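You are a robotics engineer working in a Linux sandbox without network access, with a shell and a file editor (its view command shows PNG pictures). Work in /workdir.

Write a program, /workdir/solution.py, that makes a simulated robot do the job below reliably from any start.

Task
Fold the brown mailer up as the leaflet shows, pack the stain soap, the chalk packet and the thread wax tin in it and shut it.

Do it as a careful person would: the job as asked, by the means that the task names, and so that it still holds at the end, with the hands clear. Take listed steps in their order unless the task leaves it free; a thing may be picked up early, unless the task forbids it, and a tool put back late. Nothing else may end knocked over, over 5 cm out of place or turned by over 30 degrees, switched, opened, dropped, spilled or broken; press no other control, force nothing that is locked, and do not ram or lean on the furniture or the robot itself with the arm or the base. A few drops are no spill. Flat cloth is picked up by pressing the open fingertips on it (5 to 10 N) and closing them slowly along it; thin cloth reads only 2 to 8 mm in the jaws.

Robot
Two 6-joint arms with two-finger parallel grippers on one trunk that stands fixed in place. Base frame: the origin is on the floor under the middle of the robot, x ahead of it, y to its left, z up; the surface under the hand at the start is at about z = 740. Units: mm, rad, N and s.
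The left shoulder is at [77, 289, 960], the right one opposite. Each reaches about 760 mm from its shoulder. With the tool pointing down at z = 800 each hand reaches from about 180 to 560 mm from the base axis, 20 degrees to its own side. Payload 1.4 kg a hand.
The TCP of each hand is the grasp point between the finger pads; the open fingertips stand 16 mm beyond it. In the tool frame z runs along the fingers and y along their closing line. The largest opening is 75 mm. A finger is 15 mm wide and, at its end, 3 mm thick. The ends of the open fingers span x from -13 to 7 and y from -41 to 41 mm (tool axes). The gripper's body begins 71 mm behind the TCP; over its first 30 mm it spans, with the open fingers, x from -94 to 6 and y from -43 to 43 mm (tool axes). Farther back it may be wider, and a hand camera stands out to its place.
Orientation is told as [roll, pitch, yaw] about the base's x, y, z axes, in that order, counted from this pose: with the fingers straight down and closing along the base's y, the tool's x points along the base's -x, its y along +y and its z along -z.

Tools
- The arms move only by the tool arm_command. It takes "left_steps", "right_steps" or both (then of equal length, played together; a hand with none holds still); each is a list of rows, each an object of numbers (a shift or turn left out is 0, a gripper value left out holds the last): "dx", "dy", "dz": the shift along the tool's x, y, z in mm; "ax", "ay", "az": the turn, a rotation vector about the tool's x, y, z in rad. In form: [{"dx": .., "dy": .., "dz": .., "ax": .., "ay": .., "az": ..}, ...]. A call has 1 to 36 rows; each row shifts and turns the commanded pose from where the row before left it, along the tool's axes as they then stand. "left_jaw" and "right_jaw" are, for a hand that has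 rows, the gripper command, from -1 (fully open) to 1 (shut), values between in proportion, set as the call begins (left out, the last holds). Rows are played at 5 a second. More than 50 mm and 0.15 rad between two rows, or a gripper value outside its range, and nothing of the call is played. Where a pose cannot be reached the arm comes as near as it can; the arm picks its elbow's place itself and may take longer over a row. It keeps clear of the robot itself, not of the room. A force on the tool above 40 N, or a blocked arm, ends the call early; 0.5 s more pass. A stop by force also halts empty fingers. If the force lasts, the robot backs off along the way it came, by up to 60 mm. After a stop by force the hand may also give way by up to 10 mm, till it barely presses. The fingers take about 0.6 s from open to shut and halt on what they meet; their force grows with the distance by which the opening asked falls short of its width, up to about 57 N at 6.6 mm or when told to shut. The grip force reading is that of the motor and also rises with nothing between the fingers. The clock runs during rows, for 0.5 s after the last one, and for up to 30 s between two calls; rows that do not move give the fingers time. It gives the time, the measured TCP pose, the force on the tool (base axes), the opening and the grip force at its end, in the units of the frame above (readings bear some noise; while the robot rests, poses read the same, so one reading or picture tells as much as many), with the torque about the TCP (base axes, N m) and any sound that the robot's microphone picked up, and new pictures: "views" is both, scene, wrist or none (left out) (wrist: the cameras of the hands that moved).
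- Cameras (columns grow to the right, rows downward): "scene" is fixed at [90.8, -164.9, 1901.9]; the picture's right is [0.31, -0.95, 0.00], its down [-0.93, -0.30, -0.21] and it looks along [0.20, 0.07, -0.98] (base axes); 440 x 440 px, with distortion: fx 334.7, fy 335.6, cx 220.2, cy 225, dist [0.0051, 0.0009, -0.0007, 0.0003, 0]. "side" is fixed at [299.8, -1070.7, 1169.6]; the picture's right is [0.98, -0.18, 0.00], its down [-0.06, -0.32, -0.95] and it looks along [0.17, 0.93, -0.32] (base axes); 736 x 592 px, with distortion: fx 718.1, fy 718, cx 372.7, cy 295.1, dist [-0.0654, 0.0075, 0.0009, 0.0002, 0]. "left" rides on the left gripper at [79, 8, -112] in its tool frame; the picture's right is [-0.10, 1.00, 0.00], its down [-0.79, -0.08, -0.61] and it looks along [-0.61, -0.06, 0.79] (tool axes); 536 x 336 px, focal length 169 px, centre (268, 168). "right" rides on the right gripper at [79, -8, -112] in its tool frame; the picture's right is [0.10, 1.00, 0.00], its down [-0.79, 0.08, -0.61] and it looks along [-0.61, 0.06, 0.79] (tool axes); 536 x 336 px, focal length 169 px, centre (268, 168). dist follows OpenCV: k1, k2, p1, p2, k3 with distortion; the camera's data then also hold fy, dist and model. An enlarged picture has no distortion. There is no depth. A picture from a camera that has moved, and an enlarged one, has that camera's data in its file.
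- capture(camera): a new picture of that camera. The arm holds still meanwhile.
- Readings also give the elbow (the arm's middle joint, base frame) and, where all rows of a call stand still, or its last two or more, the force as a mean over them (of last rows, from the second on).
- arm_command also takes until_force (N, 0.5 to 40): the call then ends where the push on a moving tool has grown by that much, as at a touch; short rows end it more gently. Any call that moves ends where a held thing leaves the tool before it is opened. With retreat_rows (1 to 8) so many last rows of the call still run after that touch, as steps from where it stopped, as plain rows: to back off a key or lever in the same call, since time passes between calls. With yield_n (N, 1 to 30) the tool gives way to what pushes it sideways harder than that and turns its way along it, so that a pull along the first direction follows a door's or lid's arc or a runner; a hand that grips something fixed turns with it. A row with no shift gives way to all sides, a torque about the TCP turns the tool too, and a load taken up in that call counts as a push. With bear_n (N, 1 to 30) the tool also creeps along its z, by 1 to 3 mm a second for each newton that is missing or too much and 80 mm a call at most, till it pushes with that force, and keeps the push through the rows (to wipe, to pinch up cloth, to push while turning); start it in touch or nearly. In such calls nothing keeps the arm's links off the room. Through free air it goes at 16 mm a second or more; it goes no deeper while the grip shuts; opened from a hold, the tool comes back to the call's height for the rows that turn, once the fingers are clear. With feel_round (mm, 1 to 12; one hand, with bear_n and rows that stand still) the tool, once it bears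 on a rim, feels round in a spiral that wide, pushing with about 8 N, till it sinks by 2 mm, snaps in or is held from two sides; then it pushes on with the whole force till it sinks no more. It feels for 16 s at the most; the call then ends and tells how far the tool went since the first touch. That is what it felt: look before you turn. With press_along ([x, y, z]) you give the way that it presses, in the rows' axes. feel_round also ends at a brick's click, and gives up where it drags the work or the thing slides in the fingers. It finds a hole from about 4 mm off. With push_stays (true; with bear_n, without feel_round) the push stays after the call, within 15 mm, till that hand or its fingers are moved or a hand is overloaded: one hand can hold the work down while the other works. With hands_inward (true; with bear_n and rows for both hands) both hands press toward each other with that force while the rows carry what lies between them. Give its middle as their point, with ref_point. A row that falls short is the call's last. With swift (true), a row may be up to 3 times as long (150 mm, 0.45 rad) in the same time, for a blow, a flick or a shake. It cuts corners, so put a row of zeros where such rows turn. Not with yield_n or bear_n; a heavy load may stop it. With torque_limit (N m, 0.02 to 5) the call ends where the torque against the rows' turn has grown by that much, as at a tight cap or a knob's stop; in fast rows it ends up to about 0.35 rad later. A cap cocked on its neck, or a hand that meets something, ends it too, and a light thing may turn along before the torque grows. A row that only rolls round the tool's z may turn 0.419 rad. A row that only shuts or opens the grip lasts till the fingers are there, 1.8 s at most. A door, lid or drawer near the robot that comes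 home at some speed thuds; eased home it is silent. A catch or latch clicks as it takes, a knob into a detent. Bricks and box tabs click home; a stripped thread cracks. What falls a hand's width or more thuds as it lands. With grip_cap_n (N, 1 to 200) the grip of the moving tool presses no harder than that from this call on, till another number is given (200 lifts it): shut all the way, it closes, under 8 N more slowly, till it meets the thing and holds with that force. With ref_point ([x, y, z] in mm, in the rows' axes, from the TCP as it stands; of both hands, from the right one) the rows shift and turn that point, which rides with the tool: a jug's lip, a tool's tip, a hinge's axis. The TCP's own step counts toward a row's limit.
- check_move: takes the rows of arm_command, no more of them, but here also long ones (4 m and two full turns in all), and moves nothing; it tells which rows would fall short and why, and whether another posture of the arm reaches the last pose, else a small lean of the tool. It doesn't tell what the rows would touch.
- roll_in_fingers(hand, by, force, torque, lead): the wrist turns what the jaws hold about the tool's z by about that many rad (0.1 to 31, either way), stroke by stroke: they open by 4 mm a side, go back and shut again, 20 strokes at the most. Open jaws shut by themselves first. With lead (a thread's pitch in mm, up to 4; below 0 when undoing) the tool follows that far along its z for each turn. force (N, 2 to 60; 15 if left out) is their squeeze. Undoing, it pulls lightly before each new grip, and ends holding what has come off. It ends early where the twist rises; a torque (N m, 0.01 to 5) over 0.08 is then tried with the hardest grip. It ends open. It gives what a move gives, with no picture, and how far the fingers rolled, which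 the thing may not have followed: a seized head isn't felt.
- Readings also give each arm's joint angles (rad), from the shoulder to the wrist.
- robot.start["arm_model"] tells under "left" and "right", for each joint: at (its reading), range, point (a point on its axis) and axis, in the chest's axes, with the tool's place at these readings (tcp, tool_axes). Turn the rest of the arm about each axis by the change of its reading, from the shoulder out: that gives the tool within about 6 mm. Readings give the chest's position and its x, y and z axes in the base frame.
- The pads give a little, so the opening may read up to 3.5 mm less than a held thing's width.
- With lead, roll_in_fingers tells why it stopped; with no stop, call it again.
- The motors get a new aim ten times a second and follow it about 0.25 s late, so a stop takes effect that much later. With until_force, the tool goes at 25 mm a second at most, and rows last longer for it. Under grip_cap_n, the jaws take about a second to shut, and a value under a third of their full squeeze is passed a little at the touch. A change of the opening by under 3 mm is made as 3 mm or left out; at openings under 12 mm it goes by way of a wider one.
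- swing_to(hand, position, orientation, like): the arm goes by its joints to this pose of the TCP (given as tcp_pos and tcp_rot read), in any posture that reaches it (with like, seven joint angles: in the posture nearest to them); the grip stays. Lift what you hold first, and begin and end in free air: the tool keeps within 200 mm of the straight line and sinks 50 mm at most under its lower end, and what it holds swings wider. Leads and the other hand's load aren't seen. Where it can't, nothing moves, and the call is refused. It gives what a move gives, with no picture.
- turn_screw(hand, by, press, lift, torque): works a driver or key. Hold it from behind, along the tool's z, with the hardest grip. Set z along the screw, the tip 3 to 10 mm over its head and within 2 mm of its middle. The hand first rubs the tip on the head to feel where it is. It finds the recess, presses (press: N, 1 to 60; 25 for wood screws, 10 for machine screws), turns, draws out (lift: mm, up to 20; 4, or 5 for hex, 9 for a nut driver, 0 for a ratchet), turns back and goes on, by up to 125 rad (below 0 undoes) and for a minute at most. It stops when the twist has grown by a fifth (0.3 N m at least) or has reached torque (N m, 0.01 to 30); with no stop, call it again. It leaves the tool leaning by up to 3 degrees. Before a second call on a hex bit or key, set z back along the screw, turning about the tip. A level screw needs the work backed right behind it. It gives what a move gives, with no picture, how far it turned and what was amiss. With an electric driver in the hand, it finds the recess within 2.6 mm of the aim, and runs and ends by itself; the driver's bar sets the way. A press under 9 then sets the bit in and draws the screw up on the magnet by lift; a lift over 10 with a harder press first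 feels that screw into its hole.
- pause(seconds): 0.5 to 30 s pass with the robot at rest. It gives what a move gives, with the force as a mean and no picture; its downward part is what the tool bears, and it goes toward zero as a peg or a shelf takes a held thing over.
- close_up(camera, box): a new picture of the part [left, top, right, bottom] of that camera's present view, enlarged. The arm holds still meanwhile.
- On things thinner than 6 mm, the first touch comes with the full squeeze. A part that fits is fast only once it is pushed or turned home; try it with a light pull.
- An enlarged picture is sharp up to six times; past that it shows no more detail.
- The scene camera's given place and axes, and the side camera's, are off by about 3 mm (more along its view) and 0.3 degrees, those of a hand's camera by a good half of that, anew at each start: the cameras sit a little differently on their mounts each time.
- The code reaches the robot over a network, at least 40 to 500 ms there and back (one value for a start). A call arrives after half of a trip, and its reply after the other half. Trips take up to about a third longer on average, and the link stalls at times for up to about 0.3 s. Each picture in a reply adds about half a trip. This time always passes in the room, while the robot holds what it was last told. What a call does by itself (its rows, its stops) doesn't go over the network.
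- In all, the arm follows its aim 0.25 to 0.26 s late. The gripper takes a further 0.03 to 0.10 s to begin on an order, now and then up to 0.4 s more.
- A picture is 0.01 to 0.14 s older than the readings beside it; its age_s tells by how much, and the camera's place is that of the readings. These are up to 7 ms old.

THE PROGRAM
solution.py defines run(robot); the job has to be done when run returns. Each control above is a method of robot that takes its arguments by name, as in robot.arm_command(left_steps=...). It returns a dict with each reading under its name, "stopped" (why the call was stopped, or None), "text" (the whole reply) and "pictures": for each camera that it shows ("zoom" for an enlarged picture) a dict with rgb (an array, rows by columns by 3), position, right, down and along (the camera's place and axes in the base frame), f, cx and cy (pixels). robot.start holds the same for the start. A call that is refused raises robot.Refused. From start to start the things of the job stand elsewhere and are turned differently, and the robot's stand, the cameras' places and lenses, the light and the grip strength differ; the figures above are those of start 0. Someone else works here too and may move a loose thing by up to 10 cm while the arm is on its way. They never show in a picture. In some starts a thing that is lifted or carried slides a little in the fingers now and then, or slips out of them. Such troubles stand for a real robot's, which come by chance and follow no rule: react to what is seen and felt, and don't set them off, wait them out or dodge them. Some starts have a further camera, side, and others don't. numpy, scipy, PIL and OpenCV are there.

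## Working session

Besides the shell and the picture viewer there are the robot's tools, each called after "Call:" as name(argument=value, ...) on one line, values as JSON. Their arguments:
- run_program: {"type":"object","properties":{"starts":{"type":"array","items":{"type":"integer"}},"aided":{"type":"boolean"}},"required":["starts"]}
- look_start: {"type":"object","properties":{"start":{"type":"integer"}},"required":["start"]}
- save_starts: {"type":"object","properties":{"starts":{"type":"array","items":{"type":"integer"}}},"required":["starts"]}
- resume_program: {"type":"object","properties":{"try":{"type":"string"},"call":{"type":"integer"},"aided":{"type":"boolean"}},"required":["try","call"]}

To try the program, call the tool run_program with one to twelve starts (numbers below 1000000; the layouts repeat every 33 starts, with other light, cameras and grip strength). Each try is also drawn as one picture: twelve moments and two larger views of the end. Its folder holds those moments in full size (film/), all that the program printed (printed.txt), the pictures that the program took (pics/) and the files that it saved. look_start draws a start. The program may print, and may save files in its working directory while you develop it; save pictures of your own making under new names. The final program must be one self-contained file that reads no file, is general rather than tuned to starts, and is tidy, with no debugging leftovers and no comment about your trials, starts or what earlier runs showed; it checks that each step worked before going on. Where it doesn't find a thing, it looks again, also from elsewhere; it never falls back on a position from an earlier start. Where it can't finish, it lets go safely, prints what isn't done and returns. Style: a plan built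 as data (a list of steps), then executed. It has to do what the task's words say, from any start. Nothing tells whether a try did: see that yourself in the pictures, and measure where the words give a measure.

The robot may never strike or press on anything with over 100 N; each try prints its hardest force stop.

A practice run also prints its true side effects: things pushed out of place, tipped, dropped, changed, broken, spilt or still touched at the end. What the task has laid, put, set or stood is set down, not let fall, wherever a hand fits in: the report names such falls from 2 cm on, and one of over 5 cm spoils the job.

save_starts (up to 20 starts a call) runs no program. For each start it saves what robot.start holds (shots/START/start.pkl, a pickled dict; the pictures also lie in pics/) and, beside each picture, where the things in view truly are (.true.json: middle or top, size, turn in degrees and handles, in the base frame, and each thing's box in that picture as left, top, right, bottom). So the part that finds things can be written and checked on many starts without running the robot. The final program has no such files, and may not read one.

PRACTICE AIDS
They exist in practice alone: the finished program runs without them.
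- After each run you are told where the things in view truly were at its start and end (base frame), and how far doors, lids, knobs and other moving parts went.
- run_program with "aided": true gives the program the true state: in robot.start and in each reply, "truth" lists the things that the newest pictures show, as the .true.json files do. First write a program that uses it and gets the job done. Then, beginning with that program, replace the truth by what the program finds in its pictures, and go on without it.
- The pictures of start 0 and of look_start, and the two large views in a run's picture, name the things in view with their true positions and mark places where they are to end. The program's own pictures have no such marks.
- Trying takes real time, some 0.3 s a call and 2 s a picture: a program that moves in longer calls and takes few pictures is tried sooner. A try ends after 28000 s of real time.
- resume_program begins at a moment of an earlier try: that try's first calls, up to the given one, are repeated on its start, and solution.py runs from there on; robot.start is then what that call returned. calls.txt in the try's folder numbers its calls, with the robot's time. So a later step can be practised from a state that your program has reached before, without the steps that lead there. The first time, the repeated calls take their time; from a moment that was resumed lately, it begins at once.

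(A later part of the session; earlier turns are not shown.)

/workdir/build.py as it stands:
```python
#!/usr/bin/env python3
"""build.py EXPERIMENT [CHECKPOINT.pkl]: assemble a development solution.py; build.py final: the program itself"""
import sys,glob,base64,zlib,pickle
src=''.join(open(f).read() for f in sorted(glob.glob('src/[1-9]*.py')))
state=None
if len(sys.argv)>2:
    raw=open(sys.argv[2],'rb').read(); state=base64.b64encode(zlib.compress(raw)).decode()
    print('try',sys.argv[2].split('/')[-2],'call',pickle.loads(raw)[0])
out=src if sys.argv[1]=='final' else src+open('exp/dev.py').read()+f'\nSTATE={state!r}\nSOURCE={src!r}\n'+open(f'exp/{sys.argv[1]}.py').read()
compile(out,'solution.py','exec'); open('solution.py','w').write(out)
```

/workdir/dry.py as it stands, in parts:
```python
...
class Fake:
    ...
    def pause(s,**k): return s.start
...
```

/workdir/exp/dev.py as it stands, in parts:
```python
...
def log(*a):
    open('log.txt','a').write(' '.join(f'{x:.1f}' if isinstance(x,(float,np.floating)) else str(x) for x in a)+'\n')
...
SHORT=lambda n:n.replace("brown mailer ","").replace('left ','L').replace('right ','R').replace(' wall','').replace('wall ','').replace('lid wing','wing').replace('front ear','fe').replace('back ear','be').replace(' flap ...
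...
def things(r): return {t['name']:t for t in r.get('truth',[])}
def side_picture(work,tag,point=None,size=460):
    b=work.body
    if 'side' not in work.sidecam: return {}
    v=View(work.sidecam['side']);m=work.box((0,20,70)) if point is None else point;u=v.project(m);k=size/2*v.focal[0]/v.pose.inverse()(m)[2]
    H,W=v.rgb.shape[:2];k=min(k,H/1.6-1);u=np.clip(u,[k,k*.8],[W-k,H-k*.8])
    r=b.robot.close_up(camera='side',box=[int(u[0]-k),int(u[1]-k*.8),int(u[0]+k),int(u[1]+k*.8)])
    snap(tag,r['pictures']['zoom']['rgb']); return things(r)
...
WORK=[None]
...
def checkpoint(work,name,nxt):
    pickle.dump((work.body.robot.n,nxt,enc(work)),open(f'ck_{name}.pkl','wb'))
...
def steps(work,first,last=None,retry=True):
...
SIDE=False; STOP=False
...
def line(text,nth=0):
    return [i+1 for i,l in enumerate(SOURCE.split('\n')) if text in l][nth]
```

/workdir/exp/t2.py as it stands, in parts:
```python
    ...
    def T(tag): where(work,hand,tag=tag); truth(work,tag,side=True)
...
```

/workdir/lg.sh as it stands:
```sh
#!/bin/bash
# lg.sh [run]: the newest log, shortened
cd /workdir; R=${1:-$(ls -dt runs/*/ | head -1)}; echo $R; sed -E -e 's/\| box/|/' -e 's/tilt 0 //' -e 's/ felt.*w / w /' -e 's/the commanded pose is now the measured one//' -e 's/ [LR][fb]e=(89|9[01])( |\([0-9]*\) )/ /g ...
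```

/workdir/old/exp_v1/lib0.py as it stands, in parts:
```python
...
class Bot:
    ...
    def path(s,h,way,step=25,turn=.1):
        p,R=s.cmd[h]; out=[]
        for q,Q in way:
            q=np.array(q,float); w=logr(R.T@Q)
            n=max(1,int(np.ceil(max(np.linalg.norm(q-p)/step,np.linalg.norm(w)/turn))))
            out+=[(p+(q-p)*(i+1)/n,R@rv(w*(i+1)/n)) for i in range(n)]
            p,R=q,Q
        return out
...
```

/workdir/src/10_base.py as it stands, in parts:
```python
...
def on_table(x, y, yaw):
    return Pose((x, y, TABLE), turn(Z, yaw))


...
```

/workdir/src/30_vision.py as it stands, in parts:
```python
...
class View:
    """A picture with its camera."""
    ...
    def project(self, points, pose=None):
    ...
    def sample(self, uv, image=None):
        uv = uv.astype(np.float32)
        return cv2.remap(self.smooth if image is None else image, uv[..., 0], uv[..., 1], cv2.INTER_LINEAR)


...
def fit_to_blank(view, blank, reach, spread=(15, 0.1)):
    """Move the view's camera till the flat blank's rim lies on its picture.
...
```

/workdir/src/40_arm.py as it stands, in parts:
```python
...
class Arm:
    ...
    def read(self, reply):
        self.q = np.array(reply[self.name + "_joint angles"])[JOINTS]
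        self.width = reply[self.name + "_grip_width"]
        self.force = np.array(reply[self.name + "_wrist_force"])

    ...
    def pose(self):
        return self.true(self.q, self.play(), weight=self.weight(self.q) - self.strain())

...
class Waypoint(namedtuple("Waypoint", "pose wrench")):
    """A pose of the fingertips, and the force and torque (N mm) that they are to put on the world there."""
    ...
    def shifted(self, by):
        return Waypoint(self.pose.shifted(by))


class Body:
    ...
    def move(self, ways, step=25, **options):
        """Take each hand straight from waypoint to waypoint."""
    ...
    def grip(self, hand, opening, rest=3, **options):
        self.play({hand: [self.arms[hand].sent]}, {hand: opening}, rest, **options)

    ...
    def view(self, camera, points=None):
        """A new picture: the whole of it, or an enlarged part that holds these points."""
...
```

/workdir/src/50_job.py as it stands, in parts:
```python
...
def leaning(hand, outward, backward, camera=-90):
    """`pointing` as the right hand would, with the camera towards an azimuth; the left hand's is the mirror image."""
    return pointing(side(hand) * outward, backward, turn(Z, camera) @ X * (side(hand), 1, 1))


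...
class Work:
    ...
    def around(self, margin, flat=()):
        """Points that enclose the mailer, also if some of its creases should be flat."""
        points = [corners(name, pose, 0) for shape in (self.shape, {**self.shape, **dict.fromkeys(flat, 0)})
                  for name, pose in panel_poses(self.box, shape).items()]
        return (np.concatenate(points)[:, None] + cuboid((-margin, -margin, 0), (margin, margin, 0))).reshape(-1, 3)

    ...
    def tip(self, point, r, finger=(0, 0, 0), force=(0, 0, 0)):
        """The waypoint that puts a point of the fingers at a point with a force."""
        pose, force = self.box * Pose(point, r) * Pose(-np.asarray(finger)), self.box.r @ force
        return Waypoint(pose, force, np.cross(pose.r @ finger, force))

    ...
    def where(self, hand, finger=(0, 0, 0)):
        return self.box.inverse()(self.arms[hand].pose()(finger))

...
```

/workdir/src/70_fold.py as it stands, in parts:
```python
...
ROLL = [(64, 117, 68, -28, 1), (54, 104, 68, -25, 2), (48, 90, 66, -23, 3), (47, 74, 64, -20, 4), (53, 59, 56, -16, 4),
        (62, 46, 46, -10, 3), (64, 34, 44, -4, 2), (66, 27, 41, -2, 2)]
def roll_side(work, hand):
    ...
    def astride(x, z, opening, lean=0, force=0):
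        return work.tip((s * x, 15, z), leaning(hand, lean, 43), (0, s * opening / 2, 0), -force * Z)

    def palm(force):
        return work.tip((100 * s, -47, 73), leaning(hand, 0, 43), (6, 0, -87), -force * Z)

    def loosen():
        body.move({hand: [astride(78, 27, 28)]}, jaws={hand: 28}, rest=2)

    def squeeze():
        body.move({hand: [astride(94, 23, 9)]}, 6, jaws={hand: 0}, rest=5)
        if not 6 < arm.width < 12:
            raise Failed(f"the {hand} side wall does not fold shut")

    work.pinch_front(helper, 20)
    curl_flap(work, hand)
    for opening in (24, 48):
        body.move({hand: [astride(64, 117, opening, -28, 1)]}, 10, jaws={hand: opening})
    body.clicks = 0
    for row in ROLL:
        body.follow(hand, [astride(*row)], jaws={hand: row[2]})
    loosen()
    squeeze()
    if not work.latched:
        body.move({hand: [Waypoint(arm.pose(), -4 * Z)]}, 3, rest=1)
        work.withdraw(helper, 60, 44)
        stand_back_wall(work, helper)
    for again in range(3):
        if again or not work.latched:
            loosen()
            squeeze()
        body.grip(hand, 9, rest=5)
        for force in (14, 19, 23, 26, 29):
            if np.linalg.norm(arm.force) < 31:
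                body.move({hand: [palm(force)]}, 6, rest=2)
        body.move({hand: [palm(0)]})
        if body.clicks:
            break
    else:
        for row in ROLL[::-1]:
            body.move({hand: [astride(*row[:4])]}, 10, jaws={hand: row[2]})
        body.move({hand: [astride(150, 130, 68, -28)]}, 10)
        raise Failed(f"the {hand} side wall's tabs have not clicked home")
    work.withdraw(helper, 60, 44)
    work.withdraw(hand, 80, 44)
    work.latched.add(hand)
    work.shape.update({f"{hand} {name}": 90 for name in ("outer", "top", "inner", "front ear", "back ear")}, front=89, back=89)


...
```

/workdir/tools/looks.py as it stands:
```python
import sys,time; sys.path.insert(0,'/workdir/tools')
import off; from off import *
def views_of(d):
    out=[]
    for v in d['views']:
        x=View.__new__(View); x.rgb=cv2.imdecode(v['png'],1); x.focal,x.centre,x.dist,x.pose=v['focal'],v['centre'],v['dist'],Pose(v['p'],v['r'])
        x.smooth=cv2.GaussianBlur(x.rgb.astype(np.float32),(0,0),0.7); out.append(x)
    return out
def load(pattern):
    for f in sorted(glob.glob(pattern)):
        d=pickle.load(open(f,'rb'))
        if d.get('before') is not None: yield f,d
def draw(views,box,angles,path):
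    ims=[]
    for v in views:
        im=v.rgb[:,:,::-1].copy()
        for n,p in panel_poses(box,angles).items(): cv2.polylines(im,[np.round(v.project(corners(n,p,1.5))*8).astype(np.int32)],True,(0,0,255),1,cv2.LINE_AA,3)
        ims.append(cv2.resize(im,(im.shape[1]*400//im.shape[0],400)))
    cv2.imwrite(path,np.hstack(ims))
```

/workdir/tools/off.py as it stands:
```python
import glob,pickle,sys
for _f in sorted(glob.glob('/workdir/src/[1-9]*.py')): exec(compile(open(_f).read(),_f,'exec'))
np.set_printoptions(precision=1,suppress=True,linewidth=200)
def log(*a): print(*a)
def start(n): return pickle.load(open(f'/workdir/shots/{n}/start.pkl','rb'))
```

View /workdir/v/a.png

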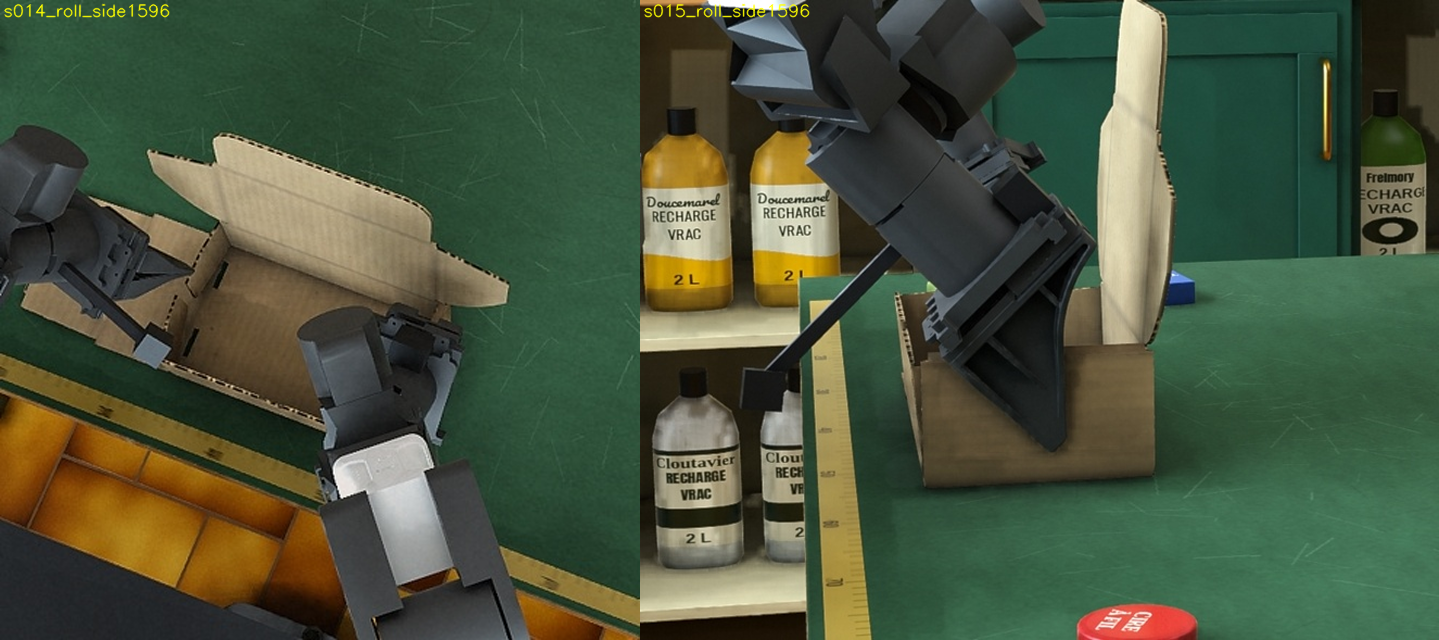

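```bash
cd /workdir; cat > exp/t1.py <<'E'
FEED=False; STOP=True; SIDE=False
L=line('for force in (14, 19')-1
def TRACE(f,l,n):
    if f=='roll_side' and l==L: checkpoint(WORK[0],'pinched',None); probe(WORK[0]); raise SystemExit
def probe(work):
    body,hand=work.body,'right'; s=1; arm=work.arms[hand]
    def palm(force,fx=0,fy=0): return work.tip((100 * s, -47, 73), leaning(hand, 0, 43), (6, 0, -87), (fx,fy,-force))
    def show(t):
        r=body.robot.lastmove; T=side_picture(work,t); A={SHORT(n):v['now'] for n,v in T.items() if 'now' in v}
        log(t,'read',-work.box.r.T@arm.force,'w',arm.width,'gf',r['right_grip_force'],'z',work.where(hand)[2],[(k,A.get(k)) for k in ('front','Router','Rtop','Rinner')],body.clicks)
        if body.clicks: raise SystemExit
    show('start')
    body.move({hand:[palm(17)]},6,rest=2); show('17')
    body.robot.pause(seconds=8); show('pause')
    for op in (12,9,13,10):
        body.grip(hand,op,rest=5); show('op%d'%op)
    for fx,fy in ((-5,0),(5,0),(0,-8),(0,5)):
        body.move({hand:[palm(17,fx,fy)]},6,rest=2); show(f'f{fx},{fy}')
    body.move({hand:[palm(17)]},6,rest=2)
    body.grip(hand,0,rest=5); show('shut')
    body.grip(hand,10,rest=5); show('op10')
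    for f in (20,22,24):
        body.move({hand:[palm(f)]},6,rest=2); show(str(f))
def experiment(work,nxt):
    steps(work,nxt)
E
python3 build.py t1 runs/077_start7/ck_roll_side_r.pkl
```

```text
try 077_start7 call 327
```

Call:
resume_program(try="077_start7", call=327, aided=true)

```text
start 7: the program ran to its end; ended at 776 s after 80 calls; force stops 1, the hardest at 42 N; side effects: order box left back ear is still touched; order box right side is still touched; order box right inner is still touched; order box right roll is still touched; picture: runs/084_start7/film.png
truly, at the start (base frame, mm): brown mailer middle [486.0, 77.0, 741.0], turned -136.0 degrees; stain soap middle [474.0, 332.0, 749.0], turned 1.0 degrees; brown mailer inside top [489.0, 74.0, 743.0], turned -136.0 degrees; chalk packet middle [742.0, 310.0, 748.0], turned 130.0 degrees; thread wax tin middle [441.0, -304.0, 748.0], turned -101.0 degrees; brown mailer right inner wall middle [332.0, -71.0, 741.0], turned to 0.0 degrees (shut 90.0, open 0.0); brown mailer right wall top middle [359.0, -45.0, 741.0], turned to 0.0 degrees (shut 90.0, open 0.0); brown mailer right front ear middle [329.0, 57.0, 741.0], turned to -0.0 degrees (shut 90.0, open 0.0); brown mailer right outer wall middle [387.0, -19.0, 741.0], turned to 0.0 degrees (shut 90.0, open 0.0); brown mailer front wall middle [420.0, 146.0, 741.0], turned to 0.0 degrees (shut 90.0, open 0.0); brown mailer right back ear middle [460.0, -80.0, 741.0], turned to 0.0 degrees (shut 90.0, open 0.0); brown mailer left front ear middle [513.0, 233.0, 741.0], turned to -0.0 degrees (shut 90.0, open 0.0); brown mailer right lid wing middle [533.0, -143.0, 741.0], turned to 0.0 degrees (shut 90.0, open 0.0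); brown mailer back wall middle [553.0, 7.0, 741.0], turned to -0.0 degrees (shut 90.0, open 0.0); brown mailer left outer wall middle [586.0, 172.0, 741.0], turned to 0.0 degrees (shut 90.0, open 0.0); brown mailer left wall top middle [614.0, 198.0, 741.0], turned to 0.0 degrees (shut 90.0, open 0.0)
truly, at the end (base frame, mm): brown mailer middle [398.0, 10.0, 741.0], turned -90.0 degrees; stain soap middle [404.0, 407.0, 749.0], turned 18.0 degrees; brown mailer inside top [402.0, 10.0, 743.0], turned -90.0 degrees; chalk packet middle [526.0, 399.0, 748.0], turned -169.0 degrees; thread wax tin middle [411.0, -388.0, 748.0], turned -114.0 degrees; brown mailer right outer wall middle [399.0, -94.0, 776.0], turned to 90.3 degrees (shut 90.0, open 0.0); brown mailer right inner wall middle [399.0, -86.0, 779.0], turned to 109.4 degrees (shut 90.0, open 0.0); brown mailer right back ear middle [432.0, -90.0, 774.0], turned to 90.0 degrees (shut 90.0, open 0.0); brown mailer right front ear middle [362.0, -91.0, 777.0], turned to 90.0 degrees (shut 90.0, open 0.0); brown mailer right wall top middle [399.0, -90.0, 812.0], turned to 68.8 degrees (shut 90.0, open 0.0); brown mailer left back ear middle [431.0, 113.0, 774.0], turned to 82.7 degrees (shut 90.0, open 0.0); brown mailer left front ear middle [360.0, 114.0, 777.0], turned to 79.1 degrees (shut 90.0, open 0.0); brown mailer left outer wall middle [397.0, 148.0, 742.0], turned to 0.3 degrees (shut 90.0, open 0.0); brown mailer left lid wing middle [463.0, 128.0, 871.0], turned to -1.1 degrees (shut 90.0, open 0.0); brown mailer left wall top middle [397.0, 185.0, 742.0], turned to 0.7 degrees (shut 90.0, open 0.0); brown mailer back wall middle [459.0, 10.0, 776.0], turned to 91.1 degrees (shut 90.0, open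 0.0)
truly, parts that move: brown mailer right inner wall turns from 90 (shut) to 0 (open) degrees: 0 at the start, -0.5 to 125 on the way, 109.4 at the end; brown mailer right wall top turns from 90 (shut) to 0 (open) degrees: 0 at the start, 0 to 71.1 on the way, 68.8 at the end; brown mailer right front ear turns from 90 (shut) to 0 (open) degrees: -0 at the start, -0 to 90 on the way, 90 at the end; brown mailer right outer wall turns from 90 (shut) to 0 (open) degrees: 0 at the start, 0 to 90.5 on the way, 90.3 at the end; brown mailer front wall turns from 90 (shut) to 0 (open) degrees: 0 at the start, 0 to 86 on the way, 85.5 at the end; brown mailer right back ear turns from 90 (shut) to 0 (open) degrees: 0 at the start, 0 to 97.7 on the way, 90 at the end; brown mailer left front ear turns from 90 (shut) to 0 (open) degrees: -0 at the start, -0 to 79.3 on the way, 79.1 at the end; brown mailer right lid wing turns from 90 (shut) to 0 (open) degrees: 0 at the start, 0 to 0 on the way, 0 at the end
Trouble at 'roll the right side wall in': an arm was stopped in row 3 (right hand): the force on the tool passed its limit at 42 N (the readings are from after the stop).
```

```bash
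cd /workdir; cut -c1-200 $(ls -dt runs/*/ | head -1)/log.txt | tr -d "'"
```

```text
start read [ 0.6  1.4 -7.8] w 9.0 gf 8.7 z 21.7 [(front, None), (Router, 90.4), (Rtop, 59.5), (Rinner, 120.0)] 0
17 read [ -0.2   5.9 -30.1] w 9.0 gf 9.0 z 19.3 [(front, None), (Router, 90.3), (Rtop, 61.2), (Rinner, 118.5)] 0
pause read [ -0.2   5.9 -30.1] w 9.0 gf 9.7 z 19.3 [(front, None), (Router, 90.1), (Rtop, 66.8), (Rinner, 113.1)] 0
op12 read [  0.9   4.5 -29.2] w 12.2 gf 0.1 z 18.7 [(front, None), (Router, 89.8), (Rtop, 69.6), (Rinner, 107.5)] 0
op9 read [  0.    5.1 -30.6] w 10.4 gf 12.0 z 18.6 [(front, None), (Router, 89.9), (Rtop, 69.5), (Rinner, 108.8)] 0
op13 read [  0.6   5.2 -28.5] w 13.3 gf 0.1 z 18.8 [(front, None), (Router, 89.8), (Rtop, 69.9), (Rinner, 108.4)] 0
   note 385 [stopped in row 4 (right hand): the held thing left the tool; the commanded pose is now the measured one]
op10 read [ -3.3   6.  -33.6] w 8.4 gf 45.8 z 19.0 [(front, None), (Router, 90.0), (Rtop, 68.9), (Rinner, 111.2)] 0
f-5,0 read [ -8.2  10.7 -33.9] w 8.4 gf 46.1 z 18.5 [(front, None), (Router, 90.0), (Rtop, 68.9), (Rinner, 111.1)] 0
f5,0 read [ -0.4   7.6 -31.8] w 8.4 gf 46.3 z 17.0 [(front, None), (Router, 90.0), (Rtop, 69.1), (Rinner, 111.0)] 0
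f0,-8 read [ -4.3   3.5 -30.2] w 8.4 gf 46.5 z 18.5 [(front, None), (Router, 90.0), (Rtop, 69.1), (Rinner, 110.9)] 0
f0,5 read [ -4.3  11.4 -32.7] w 8.4 gf 47.0 z 17.6 [(front, None), (Router, 90.0), (Rtop, 69.2), (Rinner, 110.9)] 0
shut read [ -4.2   6.4 -33.7] w 8.4 gf 56.2 z 18.9 [(front, None), (Router, 90.0), (Rtop, 69.3), (Rinner, 110.8)] 0
op10 read [ -2.2   7.1 -34.1] w 14.2 gf 30.3 z 18.3 [(front, None), (Router, 90.1), (Rtop, 71.1), (Rinner, 102.7)] 0
20 read [ -2.    7.2 -37.6] w 13.9 gf 28.7 z 17.4 [(front, None), (Router, 90.2), (Rtop, 70.7), (Rinner, 103.5)] 0
22 read [ -3.1   7.4 -38.4] w 13.6 gf 27.0 z 17.1 [(front, None), (Router, 90.2), (Rtop, 70.4), (Rinner, 104.1)] 0
   note 405 [stopped in row 3 (right hand): the force on the tool passed its limit at 42 N (the readings are from after the stop); the commanded pose is now the measured one]
[405] TROUBLE in roll_side_r : <run_path>.Failed: an arm was stopped in row 3 (right hand): the force on the tool passed its limit at 42 N (the readings are from after the stop) @ [roll_side:1593, 
     l tip [-110.    19.2   56.5] miss [0. 0. 0.] read [ 0.3  0.6 -1.3] felt w 0.0
     r tip [98.7 19.1 19.9] miss [0. 0. 0.] read [-2.4  2.6 -8.6] felt w 10.7
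[407] trouble: front=84 back=91(80) Lfe=79 Rfe=90(81) Lbe=83(77) Rbe=90(78) Router=90(0) Rtop=69(0) Rinner=109(0) | box 398 10 -90 tilt 0 err -6.9 -9.5 -0.7
```

```bash
cd /workdir; ls runs/077_start7/pics | head -60 | tr '\n' ' '; cat > tools/o8.py <<'E'
import sys; sys.path.insert(0,'/workdir/tools')
from looks import *
import json
ims=[]
d=pickle.load(open(sorted(glob.glob('runs/077_start7/look_01[0-5]*.pkl'))[-2],'rb')); box=on_table(*d['box'][0][:2],d['box'][1]); print(d['tag'],d['box'])
for f in sorted(glob.glob('runs/077_start7/pics/*_right.json'))[-22:]:
    j=json.load(open(f)); j['rgb']=cv2.imread(f[:-5]+'.png')[:,:,::-1].copy()
    v=View(j); n,_=fit_to_blank(v,box,25)
    dist=np.linalg.norm(v.pose.p-box((96,0,3)))
    print(f,n,round(dist))
    if n>80:
        xs,ys=np.meshgrid(np.arange(85,111,0.1),np.arange(-55,-10,0.1))
        im=v.sample(v.project(box(np.stack([xs,ys,xs*0+3],-1))),v.rgb)[:,:,::-1].copy()
        for x in (90,95,100,105): cv2.line(im,(int((x-85)*10),0),(int((x-85)*10),30),(0,0,255),1)
        ims.append(im)
cv2.imwrite('v/a.png',np.hstack(ims[:6]))
E
python3 tools/o8.py
```

```text
000_left.json 000_left.png 000_right.json 000_right.png 000_scene.json 000_scene.png 000_side.json 000_side.png 002_scene.json 002_scene.png 003_zoom.json 003_zoom.png 005_left.json 005_left.png 008_left.json 008_left.png 010_left.json 010_left.png 013_left.json 013_left.png 015_left.json 015_left.png 018_left.json 018_left.png 020_left.json 020_left.png 023_zoom.json 023_zoom.png 025_right.json 025_right.png 028_right.json 028_right.png 030_right.json 030_right.png 033_right.json 033_right.png 035_right.json 035_right.png 038_right.json 038_right.png 040_right.json 040_right.png 043_zoom.json 043_zoom.png 045_right.json 045_right.png 062_right.json 062_right.png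 066_left.json 066_left.png 083_left.json 083_left.png 094_scene.json 094_scene.png 096_left.json 096_left.png 112_left.json 112_left.png 115_zoom.json 115_zoom.png calibrate_r_5 (array([386. , -11.9, 740. ]), np.float64(-30.573270209184393))
runs/077_start7/pics/000_right.json 26 408
runs/077_start7/pics/025_right.json 42 398
runs/077_start7/pics/028_right.json 36 206
runs/077_start7/pics/030_right.json 30 239
runs/077_start7/pics/033_right.json 44 380
runs/077_start7/pics/035_right.json 40 213
runs/077_start7/pics/038_right.json 37 434
runs/077_start7/pics/040_right.json 32 305
runs/077_start7/pics/045_right.json 66 593
runs/077_start7/pics/062_right.json 17 203
runs/077_start7/pics/159_right.json 200 279
runs/077_start7/pics/161_right.json 195 242
runs/077_start7/pics/163_right.json 236 261
runs/077_start7/pics/166_right.json 258 538
```

View /workdir/v/a.png

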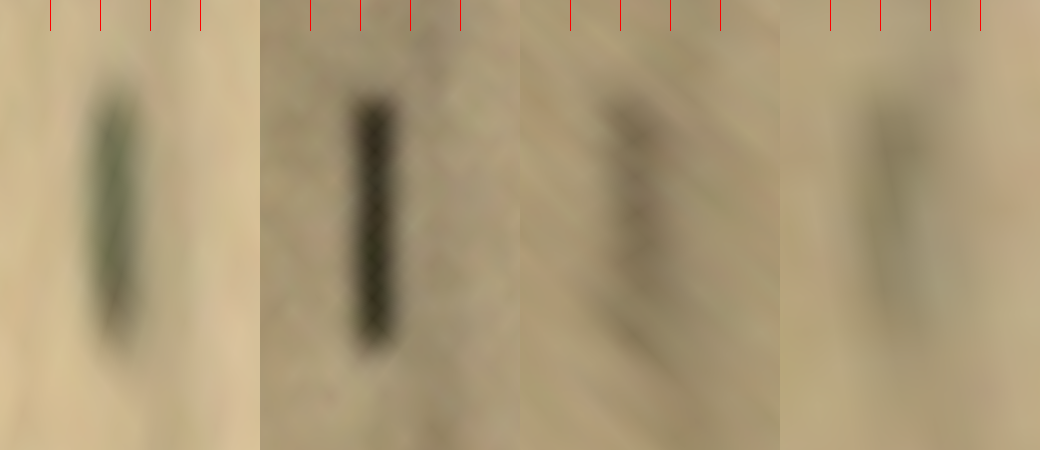

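```bash
cd /workdir; cat > exp/t1.py <<'E'
FEED=False; STOP=True; SIDE=False
L=line('body.move({hand: [astride(94, 23, 9)]}'); K=[0]
def TRACE(f,l,n):
    if f=='squeeze':
        K[0]+=1
        if K[0]==2: checkpoint(WORK[0],'pinched',None); probe(WORK[0]); raise SystemExit
def probe(work):
    body,hand=work.body,'right'; s=1; arm=work.arms[hand]
    def palm(force,lean=0,torque=0):
        w=work.tip((103 * s, -47, 75), leaning(hand, lean, 43), (6, 0, -87), (0,0,-force))
        return Waypoint(w.pose,w.wrench[:3],w.wrench[3:]-work.box.r@Y*s*torque)
    def show(t):
        r=body.robot.lastmove; T=side_picture(work,t); A={SHORT(n):v['now'] for n,v in T.items() if 'now' in v}
        o,tp,i=(A.get(k,np.nan) for k in ('Router','Rtop','Rinner')); S=lambda a:np.sin(np.radians(a))
        log(t,'read',-work.box.r.T@arm.force,'w',arm.width,'tip',work.where(hand),'palm',work.where(hand,(6,0,-87)),o,tp,i,'tab',103.3-69.1*S(o-90)-6.8*S(o+tp-90)+69.8*S(o+tp+i-270),body.clicks)
    show('start')
    work.box=work.box.shifted(work.box.r@X*(work.where(hand)[0]-100.3*s))
    body.move({hand:[palm(0).shifted(8*Z)]},jaws={hand:24},rest=3); show('open')
    body.move({hand:[palm(4),palm(16)]},6,rest=2); show('16')
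    for lean in range(2,13,2):
        body.move({hand:[palm(16,l,l*50) for l in np.linspace(lean-2,lean,5)[1:]]}); show(str(lean))
def experiment(work,nxt):
    steps(work,nxt)
E
python3 build.py t1 runs/077_start7/ck_roll_side_r.pkl
```

```text
try 077_start7 call 327
```

Call:
resume_program(try="077_start7", call=327, aided=true)

```text
start 7: the program ran to its end; ended at 751 s after 63 calls; force stops 0; side effects: order box right side is still touched; order box right inner is still touched; order box right roll is still touched; picture: runs/085_start7/film.png
truly, at the start (base frame, mm): brown mailer middle [486.0, 77.0, 741.0], turned -136.0 degrees; stain soap middle [474.0, 332.0, 749.0], turned 1.0 degrees; brown mailer inside top [489.0, 74.0, 743.0], turned -136.0 degrees; chalk packet middle [742.0, 310.0, 748.0], turned 130.0 degrees; thread wax tin middle [441.0, -304.0, 748.0], turned -101.0 degrees; brown mailer right inner wall middle [332.0, -71.0, 741.0], turned to 0.0 degrees (shut 90.0, open 0.0); brown mailer right wall top middle [359.0, -45.0, 741.0], turned to 0.0 degrees (shut 90.0, open 0.0); brown mailer right front ear middle [329.0, 57.0, 741.0], turned to -0.0 degrees (shut 90.0, open 0.0); brown mailer right outer wall middle [387.0, -19.0, 741.0], turned to 0.0 degrees (shut 90.0, open 0.0); brown mailer front wall middle [420.0, 146.0, 741.0], turned to 0.0 degrees (shut 90.0, open 0.0); brown mailer right back ear middle [460.0, -80.0, 741.0], turned to 0.0 degrees (shut 90.0, open 0.0); brown mailer left front ear middle [513.0, 233.0, 741.0], turned to -0.0 degrees (shut 90.0, open 0.0); brown mailer right lid wing middle [533.0, -143.0, 741.0], turned to 0.0 degrees (shut 90.0, open 0.0); brown mailer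 back wall middle [553.0, 7.0, 741.0], turned to -0.0 degrees (shut 90.0, open 0.0); brown mailer left outer wall middle [586.0, 172.0, 741.0], turned to 0.0 degrees (shut 90.0, open 0.0); brown mailer left wall top middle [614.0, 198.0, 741.0], turned to 0.0 degrees (shut 90.0, open 0.0)
truly, at the end (base frame, mm): brown mailer middle [397.0, 11.0, 741.0], turned -90.0 degrees; stain soap middle [404.0, 407.0, 749.0], turned 18.0 degrees; brown mailer inside top [401.0, 11.0, 743.0], turned -90.0 degrees; chalk packet middle [526.0, 399.0, 748.0], turned -169.0 degrees; thread wax tin middle [411.0, -388.0, 748.0], turned -114.0 degrees; brown mailer right outer wall middle [397.0, -92.0, 776.0], turned to 90.5 degrees (shut 90.0, open 0.0); brown mailer right inner wall middle [397.0, -80.0, 779.0], turned to 94.1 degrees (shut 90.0, open 0.0); brown mailer right back ear middle [433.0, -88.0, 776.0], turned to 92.7 degrees (shut 90.0, open 0.0); brown mailer right front ear middle [360.0, -88.0, 777.0], turned to 92.2 degrees (shut 90.0, open 0.0); brown mailer right wall top middle [397.0, -89.0, 811.0], turned to 75.5 degrees (shut 90.0, open 0.0); brown mailer left front ear middle [360.0, 116.0, 777.0], turned to 79.2 degrees (shut 90.0, open 0.0); brown mailer left outer wall middle [397.0, 149.0, 742.0], turned to 0.2 degrees (shut 90.0, open 0.0); brown mailer left wall top middle [397.0, 186.0, 742.0], turned to 0.8 degrees (shut 90.0, open 0.0); brown mailer left inner wall middle [397.0, 224.0, 742.0], turned to -0.0 degrees (shut 90.0, open 0.0); brown mailer left back ear middle [433.0, 116.0, 776.0], turned to 77.8 degrees (shut 90.0, open 0.0); brown mailer back wall middle [460.0, 11.0, 776.0], turned to 86.7 degrees (shut 90.0, open 0.0)
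truly, parts that move: brown mailer right inner wall turns from 90 (shut) to 0 (open) degrees: 0 at the start, -0.2 to 124.7 on the way, 94.1 at the end; brown mailer right wall top turns from 90 (shut) to 0 (open) degrees: 0 at the start, 0 to 80.5 on the way, 75.5 at the end; brown mailer right front ear turns from 90 (shut) to 0 (open) degrees: -0 at the start, -0 to 92.2 on the way, 92.2 at the end; brown mailer right outer wall turns from 90 (shut) to 0 (open) degrees: 0 at the start, 0 to 90.5 on the way, 90.5 at the end; brown mailer front wall turns from 90 (shut) to 0 (open) degrees: 0 at the start, 0 to 86.6 on the way, 85.5 at the end; brown mailer right back ear turns from 90 (shut) to 0 (open) degrees: 0 at the start, 0 to 97.9 on the way, 92.7 at the end; brown mailer left front ear turns from 90 (shut) to 0 (open) degrees: -0 at the start, -0 to 79.3 on the way, 79.2 at the end; brown mailer right lid wing turns from 90 (shut) to 0 (open) degrees: 0 at the start, 0 to 0 on the way, 0 at the end
```

```bash
cd /workdir; cut -c1-200 $(ls -dt runs/*/ | head -1)/log.txt | tr -d "'"
```

```text
   note 360 [stopped in row 1 (right hand): the held thing left the tool; the commanded pose is now the measured one]
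start read [  4.4  -1.6 -12.8] w 8.1 tip [96.7 15.7 20.8] palm [ 96.6 -47.5  80.8] 90.4 56.8 122.6 tab 96.9 0
open read [ 0.3  2.6 -7.7] w 24.4 tip [93.7 17.6 22. ] palm [ 96.4 -46.3  81.3] 89.3 54.5 110.1 tab 79.3 0
16 read [  0.4   4.9 -26. ] w 24.1 tip [94.2 18.  19.6] palm [ 97.  -46.2  78.6] 89.1 59.9 104.6 tab 78.8 0
2 read [ -2.4   6.8 -26.3] w 24.4 tip [94.1 18.9 20.6] palm [ 94.6 -45.5  79.3] 89.0 75.4 91.2 tab 80.6 0
4 read [ -1.5   6.4 -25.6] w 24.4 tip [95.7 18.9 20.2] palm [ 94.1 -45.6  78.8] 89.2 80.5 88.3 tab 83.1 0
6 read [ -2.6   6.5 -25.1] w 24.9 tip [96.  19.  20.1] palm [ 93.2 -45.7  78.6] 89.5 79.6 89.1 tab 83.0 0
8 read [ -2.5   8.3 -23.8] w 25.5 tip [96.  19.6 20.6] palm [ 91.8 -45.2  78.9] 90.3 77.3 91.5 tab 83.1 0
10 read [ -2.2   8.3 -24.7] w 25.8 tip [96.2 19.2 20.1] palm [ 90.9 -45.4  78.5] 90.5 76.5 92.5 tab 83.4 0
12 read [ -2.8   9.1 -23.2] w 26.1 tip [97.4 19.1 19.8] palm [ 90.2 -45.1  78.4] 90.5 75.5 94.1 tab 84.1 0
```

```bash
cd /workdir; python3 - <<'E'
s=open('exp/t1.py').read()
a=s.index('    def palm('); b=s.index('    def show')
s=s[:a]+'''    def palm(force,inward=0):
        return work.tip((100 * s, -47, 76), leaning(hand, 0, 43), (6, 0, -87), (-inward*s,0,-force))
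'''+s[b:]
s=s.replace("'tip',work.where(hand),'palm',work.where(hand,(6,0,-87))","body.robot.lastmove['right_grip_force'],'x',work.where(hand)[0],work.where(hand,(6,0,-87))[0]")
a=s.index("    body.move({hand:[palm(0).shifted"); b=s.index('def experiment')
s=s[:a]+'''    for inward in (0,4):
        for op in (10.8,10.2,9.6,9.0):
            body.move({hand:[palm(0,inward).shifted(0*Z)._replace(wrench=palm(0,inward).wrench)]},jaws={hand:14.5},rest=3)
            body.grip(hand,op,rest=4); show(f'in{inward} op{op}')
    for op in (9.6,10.2,9.3,10.7,9.9):
        body.move({hand:[palm(0,4)]},jaws={hand:14.5},rest=3)
        body.grip(hand,op,rest=4); show(f'op{op}')
        body.move({hand:[palm(18,4)]},rest=4); show('press')
        if body.clicks: break
'''+s[b:]
open('exp/t1.py','w').write(s)
E
python3 build.py t1 runs/077_start7/ck_roll_side_r.pkl
```

```text
try 077_start7 call 327
```

Call:
resume_program(try="077_start7", call=327, aided=true)

```text
start 7: the program ran to its end; ended at 797 s after 93 calls; force stops 0; side effects: order box right side is still touched; order box right inner is still touched; order box right roll is still touched; picture: runs/086_start7/film.png
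truly, at the start (base frame, mm): brown mailer middle [486.0, 77.0, 741.0], turned -136.0 degrees; stain soap middle [474.0, 332.0, 749.0], turned 1.0 degrees; brown mailer inside top [489.0, 74.0, 743.0], turned -136.0 degrees; chalk packet middle [742.0, 310.0, 748.0], turned 130.0 degrees; thread wax tin middle [441.0, -304.0, 748.0], turned -101.0 degrees; brown mailer right inner wall middle [332.0, -71.0, 741.0], turned to 0.0 degrees (shut 90.0, open 0.0); brown mailer right wall top middle [359.0, -45.0, 741.0], turned to 0.0 degrees (shut 90.0, open 0.0); brown mailer right front ear middle [329.0, 57.0, 741.0], turned to -0.0 degrees (shut 90.0, open 0.0); brown mailer right outer wall middle [387.0, -19.0, 741.0], turned to 0.0 degrees (shut 90.0, open 0.0); brown mailer front wall middle [420.0, 146.0, 741.0], turned to 0.0 degrees (shut 90.0, open 0.0); brown mailer right back ear middle [460.0, -80.0, 741.0], turned to 0.0 degrees (shut 90.0, open 0.0); brown mailer left front ear middle [513.0, 233.0, 741.0], turned to -0.0 degrees (shut 90.0, open 0.0); brown mailer right lid wing middle [533.0, -143.0, 741.0], turned to 0.0 degrees (shut 90.0, open 0.0); brown mailer back wall middle [553.0, 7.0, 741.0], turned to -0.0 degrees (shut 90.0, open 0.0); brown mailer left outer wall middle [586.0, 172.0, 741.0], turned to 0.0 degrees (shut 90.0, open 0.0); brown mailer left wall top middle [614.0, 198.0, 741.0], turned to 0.0 degrees (shut 90.0, open 0.0)
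truly, at the end (base frame, mm): brown mailer middle [397.0, 30.0, 743.0], turned -88.0 degrees; stain soap middle [404.0, 407.0, 749.0], turned 18.0 degrees; brown mailer inside top [401.0, 30.0, 745.0], turned -88.0 degrees; chalk packet middle [526.0, 399.0, 748.0], turned -169.0 degrees; thread wax tin middle [411.0, -388.0, 748.0], turned -114.0 degrees; brown mailer right outer wall middle [400.0, -74.0, 776.0], turned to 89.7 degrees (shut 90.0, open 0.0); brown mailer right inner wall middle [400.0, -68.0, 778.0], turned to 99.0 degrees (shut 90.0, open 0.0); brown mailer right back ear middle [433.0, -70.0, 774.0], turned to 89.6 degrees (shut 90.0, open 0.0); brown mailer left front ear middle [359.0, 134.0, 779.0], turned to 76.5 degrees (shut 90.0, open 0.0); brown mailer right wall top middle [400.0, -72.0, 811.0], turned to 81.3 degrees (shut 90.0, open 0.0); brown mailer left outer wall middle [394.0, 167.0, 745.0], turned to -0.0 degrees (shut 90.0, open 0.0); brown mailer right front ear middle [365.0, -72.0, 776.0], turned to 89.6 degrees (shut 90.0, open 0.0); brown mailer left wall top middle [393.0, 205.0, 746.0], turned to 0.5 degrees (shut 90.0, open 0.0); brown mailer left back ear middle [429.0, 136.0, 777.0], turned to 77.7 degrees (shut 90.0, open 0.0); brown mailer left inner wall middle [392.0, 243.0, 747.0], turned to 0.2 degrees (shut 90.0, open 0.0); brown mailer back wall middle [458.0, 31.0, 778.0], turned to 90.9 degrees (shut 90.0, open 0.0)
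truly, parts that move: brown mailer right inner wall turns from 90 (shut) to 0 (open) degrees: 0 at the start, -0.4 to 124.6 on the way, 99 at the end; brown mailer right wall top turns from 90 (shut) to 0 (open) degrees: 0 at the start, 0 to 81.3 on the way, 81.3 at the end; brown mailer right front ear turns from 90 (shut) to 0 (open) degrees: -0 at the start, -0 to 90 on the way, 89.6 at the end; brown mailer right outer wall turns from 90 (shut) to 0 (open) degrees: 0 at the start, 0 to 90.5 on the way, 89.7 at the end; brown mailer front wall turns from 90 (shut) to 0 (open) degrees: 0 at the start, 0 to 86.7 on the way, 86 at the end; brown mailer right back ear turns from 90 (shut) to 0 (open) degrees: 0 at the start, 0 to 97.8 on the way, 89.6 at the end; brown mailer left front ear turns from 90 (shut) to 0 (open) degrees: -0 at the start, -0 to 79.3 on the way, 76.5 at the end; brown mailer right lid wing turns from 90 (shut) to 0 (open) degrees: 0 at the start, 0 to 0 on the way, 0 at the end
```

```bash
cd /workdir; cut -c1-130 $(ls -dt runs/*/ | head -1)/log.txt | tr -d "'"
```

```text
start read [ 1.3  0.8 -8.3] w 8.1 56.0 x 97.7 97.5 90.4 56.7 122.7 tab 96.9 0
in0 op10.8 read [ -5.2   8.  -11.9] w 10.7 2.2 x 99.3 99.6 90.3 58.4 119.3 tab 94.7 0
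in0 op10.2 read [ -4.1   7.2 -10.3] w 10.4 2.0 x 98.5 99.0 90.3 61.6 116.8 tab 95.4 0
in0 op9.6 read [ -3.8   5.8 -10.1] w 8.7 20.0 x 98.0 98.6 90.3 63.1 116.7 tab 97.0 0
in0 op9.0 read [-2.7  3.5 -9. ] w 9.0 7.4 x 98.4 98.9 90.3 63.3 116.5 tab 97.0 0
in4 op10.8 read [-5.5  5.1 -5.6] w 11.0 2.3 x 97.4 98.2 90.2 62.0 115.7 tab 94.5 0
in4 op10.2 read [-4.4  3.2 -7.1] w 9.9 2.7 x 96.0 97.3 90.3 61.0 117.7 tab 95.8 0
in4 op9.6 read [-5.   5.  -6.2] w 9.9 3.7 x 94.4 96.1 90.3 60.1 118.5 tab 95.7 0
in4 op9.0 read [-4.5  3.9 -5.2] w 9.6 4.2 x 92.5 95.0 90.3 60.8 118.8 tab 96.9 0
op9.6 read [-2.5  3.6 -2.7] w 10.1 4.2 x 89.5 93.0 90.4 58.9 119.7 tab 95.8 0
   note 401 [stopped in row 9 (right hand): the held thing left the tool; the commanded pose is now the measured one]
press read [ -2.6   2.9 -24. ] w 9.6 2.4 x 90.0 92.9 90.1 67.5 112.4 tab 96.9 0
op10.2 read [-3.2  1.8 -2.3] w 9.9 4.7 x 88.7 91.9 90.0 68.3 111.6 tab 96.9 0
press read [ -2.6   2.2 -23.6] w 9.9 4.9 x 88.3 91.4 90.0 69.2 110.8 tab 96.9 0
   note 410 [stopped in row 3 (right hand): the held thing left the tool; the commanded pose is now the measured one]
op9.3 read [-2.5  1.8 -0.7] w 9.6 5.7 x 81.6 86.8 90.1 65.9 114.0 tab 97.0 0
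press read [ -0.3   0.8 -19.1] w 9.6 5.8 x 81.8 87.1 89.9 72.6 107.5 tab 96.9 0
op10.7 read [-1.6  1.5  0.2] w 11.0 3.0 x 79.5 85.1 89.8 73.7 105.6 tab 95.9 0
   note 418 [heard: click, click, stopped in row 8 (right hand): the held thing left the tool; the commanded pose is now the me
press read [ -0.4  -0.7 -19.9] w 10.7 1.3 x 79.8 85.3 89.7 81.3 99.0 tab 96.9 2
```

```bash
cd /workdir; python3 - <<'E'
p='src/70_fold.py'; s=open(p).read()
a=s.index('    def palm(force):'); b=s.index('    def loosen')
s=s[:a]+'''    def palm(force, outward=0):
        way = work.tip((100 * s, -47, 76), leaning(hand, outward / 3, 43), (6, 0, -87), -force * Z)
        return Waypoint(way.pose, way.wrench[:3] + work.box.r @ X * s * outward, way.wrench[3:])

'''+s[b:]
a=s.index('    for again in range(3):'); b=s.index('    else:\n        for row in ROLL[::-1]')
s=s[:a]+'''        loosen()
        squeeze()
    for opening, force in ((11.5, 18), (10.2, 20), (12.5, 22), (10.8, 22), (9.6, 22), (11.5, 24)):
        work.box = work.box.shifted(work.box.r @ X * (work.where(hand)[0] - 100 * s))
        body.move({hand: [palm(2)]}, jaws={hand: 15}, rest=2)
        body.grip(hand, opening)
        body.move({hand: [palm(5, -3), palm(force, -3)]}, rest=5)
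        for outward in (0, 3, 6, 9):
            if not body.clicks:
                body.move({hand: [palm(force, outward - k) for k in (2, 1, 0)]}, rest=2)
        if body.clicks:
            body.move({hand: [palm(force)]}, rest=10)
            break
'''+s[b:]
open(p,'w').write(s)
E
cat > exp/t1.py <<'E'
FEED=False; STOP=True; SIDE=False
L=line('for opening, force in ((11.5');L2=line('for row in ROLL[::-1]')
def tab(work,t):
    hand='left' if work.latched else 'right'; arm=work.arms[hand]; c=hand[0].upper()
    T=side_picture(work,t); work.body.view('scene',work.around(10)); T.update(things(work.body.robot.pic)); A={SHORT(n):v['now'] for n,v in T.items() if 'now' in v}
    o,tp,i=(A.get(c+k,np.nan) for k in ('outer','top','inner')); S=lambda a:np.sin(np.radians(a))
    log(t,'read',-work.box.r.T@arm.force,'w',arm.width,'x',work.where(hand)[0],work.where(hand,(6,0,-87))[0],o,tp,i,'tab',103.3-69.1*S(o-90)-6.8*S(o+tp-90)+69.8*S(o+tp+i-270),work.body.clicks)
def TRACE(f,l,n):
    if f=='roll_side' and L+2<l<L2: tab(WORK[0],str(l-L))
def experiment(work,nxt):
    steps(work,nxt)
E
python3 build.py t1 runs/077_start7/ck_roll_side_r.pkl
```

```text
try 077_start7 call 327
```

Call:
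resume_program(try="077_start7", call=327, aided=true)

```text
start 7: the program ran to its end; ended at 842 s after 123 calls; force stops 1, the hardest at 40 N; side effects: order box front is still touched; order box left side is still touched; order box left inner is still touched; picture: runs/087_start7/film.png
truly, at the start (base frame, mm): brown mailer middle [486.0, 77.0, 741.0], turned -136.0 degrees; stain soap middle [474.0, 332.0, 749.0], turned 1.0 degrees; brown mailer inside top [489.0, 74.0, 743.0], turned -136.0 degrees; chalk packet middle [742.0, 310.0, 748.0], turned 130.0 degrees; thread wax tin middle [441.0, -304.0, 748.0], turned -101.0 degrees; brown mailer right inner wall middle [332.0, -71.0, 741.0], turned to 0.0 degrees (shut 90.0, open 0.0); brown mailer right wall top middle [359.0, -45.0, 741.0], turned to 0.0 degrees (shut 90.0, open 0.0); brown mailer right front ear middle [329.0, 57.0, 741.0], turned to -0.0 degrees (shut 90.0, open 0.0); brown mailer right outer wall middle [387.0, -19.0, 741.0], turned to 0.0 degrees (shut 90.0, open 0.0); brown mailer front wall middle [420.0, 146.0, 741.0], turned to 0.0 degrees (shut 90.0, open 0.0); brown mailer right back ear middle [460.0, -80.0, 741.0], turned to 0.0 degrees (shut 90.0, open 0.0); brown mailer left front ear middle [513.0, 233.0, 741.0], turned to -0.0 degrees (shut 90.0, open 0.0); brown mailer right lid wing middle [533.0, -143.0, 741.0], turned to 0.0 degrees (shut 90.0, open 0.0); brown mailer back wall middle [553.0, 7.0, 741.0], turned to -0.0 degrees (shut 90.0, open 0.0); brown mailer left outer wall middle [586.0, 172.0, 741.0], turned to 0.0 degrees (shut 90.0, open 0.0); brown mailer left wall top middle [614.0, 198.0, 741.0], turned to 0.0 degrees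 (shut 90.0, open 0.0)
truly, at the end (base frame, mm): brown mailer middle [397.0, 9.0, 741.0], turned -87.0 degrees; stain soap middle [404.0, 407.0, 749.0], turned 18.0 degrees; brown mailer inside top [401.0, 10.0, 743.0], turned -87.0 degrees; chalk packet middle [526.0, 399.0, 748.0], turned -169.0 degrees; thread wax tin middle [411.0, -388.0, 748.0], turned -114.0 degrees; brown mailer left inner wall middle [392.0, 106.0, 779.0], turned to 110.6 degrees (shut 90.0, open 0.0); brown mailer left outer wall middle [391.0, 112.0, 776.0], turned to 90.2 degrees (shut 90.0, open 0.0); brown mailer left back ear middle [427.0, 111.0, 776.0], turned to 89.8 degrees (shut 90.0, open 0.0); brown mailer left wall top middle [392.0, 109.0, 812.0], turned to 69.4 degrees (shut 90.0, open 0.0); brown mailer left front ear middle [356.0, 107.0, 776.0], turned to 89.8 degrees (shut 90.0, open 0.0); brown mailer right front ear middle [366.0, -93.0, 776.0], turned to 89.5 degrees (shut 90.0, open 0.0); brown mailer front wall middle [333.0, 6.0, 776.0], turned to 86.6 degrees (shut 90.0, open 0.0); brown mailer right wall top middle [402.0, -91.0, 811.0], turned to 87.7 degrees (shut 90.0, open 0.0); brown mailer right inner wall middle [402.0, -87.0, 777.0], turned to 91.7 degrees (shut 90.0, open 0.0); brown mailer right outer wall middle [402.0, -94.0, 776.0], turned to 89.6 degrees (shut 90.0, open 0.0); brown mailer right back ear middle [438.0, -89.0, 776.0], turned to 89.5 degrees (shut 90.0, open 0.0)
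truly, parts that move: brown mailer right inner wall turns from 90 (shut) to 0 (open) degrees: 0 at the start, -0.4 to 124.5 on the way, 91.7 at the end; brown mailer right wall top turns from 90 (shut) to 0 (open) degrees: 0 at the start, 0 to 89 on the way, 87.7 at the end; brown mailer right front ear turns from 90 (shut) to 0 (open) degrees: -0 at the start, -0 to 90 on the way, 89.5 at the end; brown mailer right outer wall turns from 90 (shut) to 0 (open) degrees: 0 at the start, 0 to 90.5 on the way, 89.6 at the end; brown mailer front wall turns from 90 (shut) to 0 (open) degrees: 0 at the start, 0 to 88.2 on the way, 86.6 at the end; brown mailer right back ear turns from 90 (shut) to 0 (open) degrees: 0 at the start, 0 to 98 on the way, 89.5 at the end; brown mailer left front ear turns from 90 (shut) to 0 (open) degrees: -0 at the start, -0 to 90 on the way, 89.8 at the end; brown mailer right lid wing turns from 90 (shut) to 0 (open) degrees: 0 at the start, -1.3 to 0 on the way, -1.2 at the end
Trouble at 'roll the left side wall in': an arm was stopped in row 5 (right hand): the force on the tool passed its limit at 40 N (the readings are from after the stop).
```

```bash
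cd /workdir; N=70 W=170 ./lg.sh | tr -d "'"
```

```text
runs/087_start7/
3 read [ -2.1   3.3 -10.1] w 11.9 x 93.7 95.5 90.0 67.4 109.9 tab 93.7 0
4 read [ -3.6   2.4 -25.7] w 11.3 x 90.7 93.9 89.8 69.6 108.7 tab 94.9 0
7 read [ -2.8   4.8 -24.5] w 11.6 x 89.8 92.4 89.9 69.6 108.7 tab 94.9 0
7 read [  0.3   3.9 -24. ] w 11.9 x 89.8 91.6 90.0 69.3 109.0 tab 94.9 0
7 read [  0.7   5.1 -20.3] w 11.9 x 90.9 91.7 89.9 69.5 108.8 tab 94.9 0
7 read [  2.7   4.  -17.8] w 11.6 x 95.4 93.6 89.9 69.5 108.9 tab 95.0 0
3 read [ 0.5 -0.3 -6.6] w 10.4 x 98.7 97.3 90.3 68.7 109.7 tab 95.0 0
   note 398 [heard: click, click]
4 read [ -1.4  -0.6 -21.8] w 10.4 x 97.9 98.7 89.7 81.0 99.3 tab 97.0 2
9 read [ -2.9   2.6 -22.4] w 10.4 x 94.6 95.1 90.3 88.7 91.7 tab 97.0 2
[413] roll_side_r: front=88 back=88 Lfe=79 Lbe=77 tuck=-1 | 395 10 -86 err -0.5 -8.4 -0.2
   note 448 [stopped in row 5 (right hand): the force on the tool passed its limit at 40 N (the readings are from after the stop); ]
[448] TROUBLE in roll_side_l : <run_path>.Failed: an arm was stopped in row 5 (right hand): the force on the tool passed its limit at 40 N (the readings are from after th
     l tip [-98.7  20.4  29.5] miss [0. 0. 0.] read [ 0.4  1.8 -2.3] w 8.4
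     r tip [ 57.5 -63.4  42.9] miss [0. 0. 0.] read [-0.  -0.4 -3.9] w 2.6
[450] trouble: front=87 back=88 Rbe=90 Ltop=69(0) Linner=111(0) | 397 9 -87 err -2.5 -7.4 0.8
```

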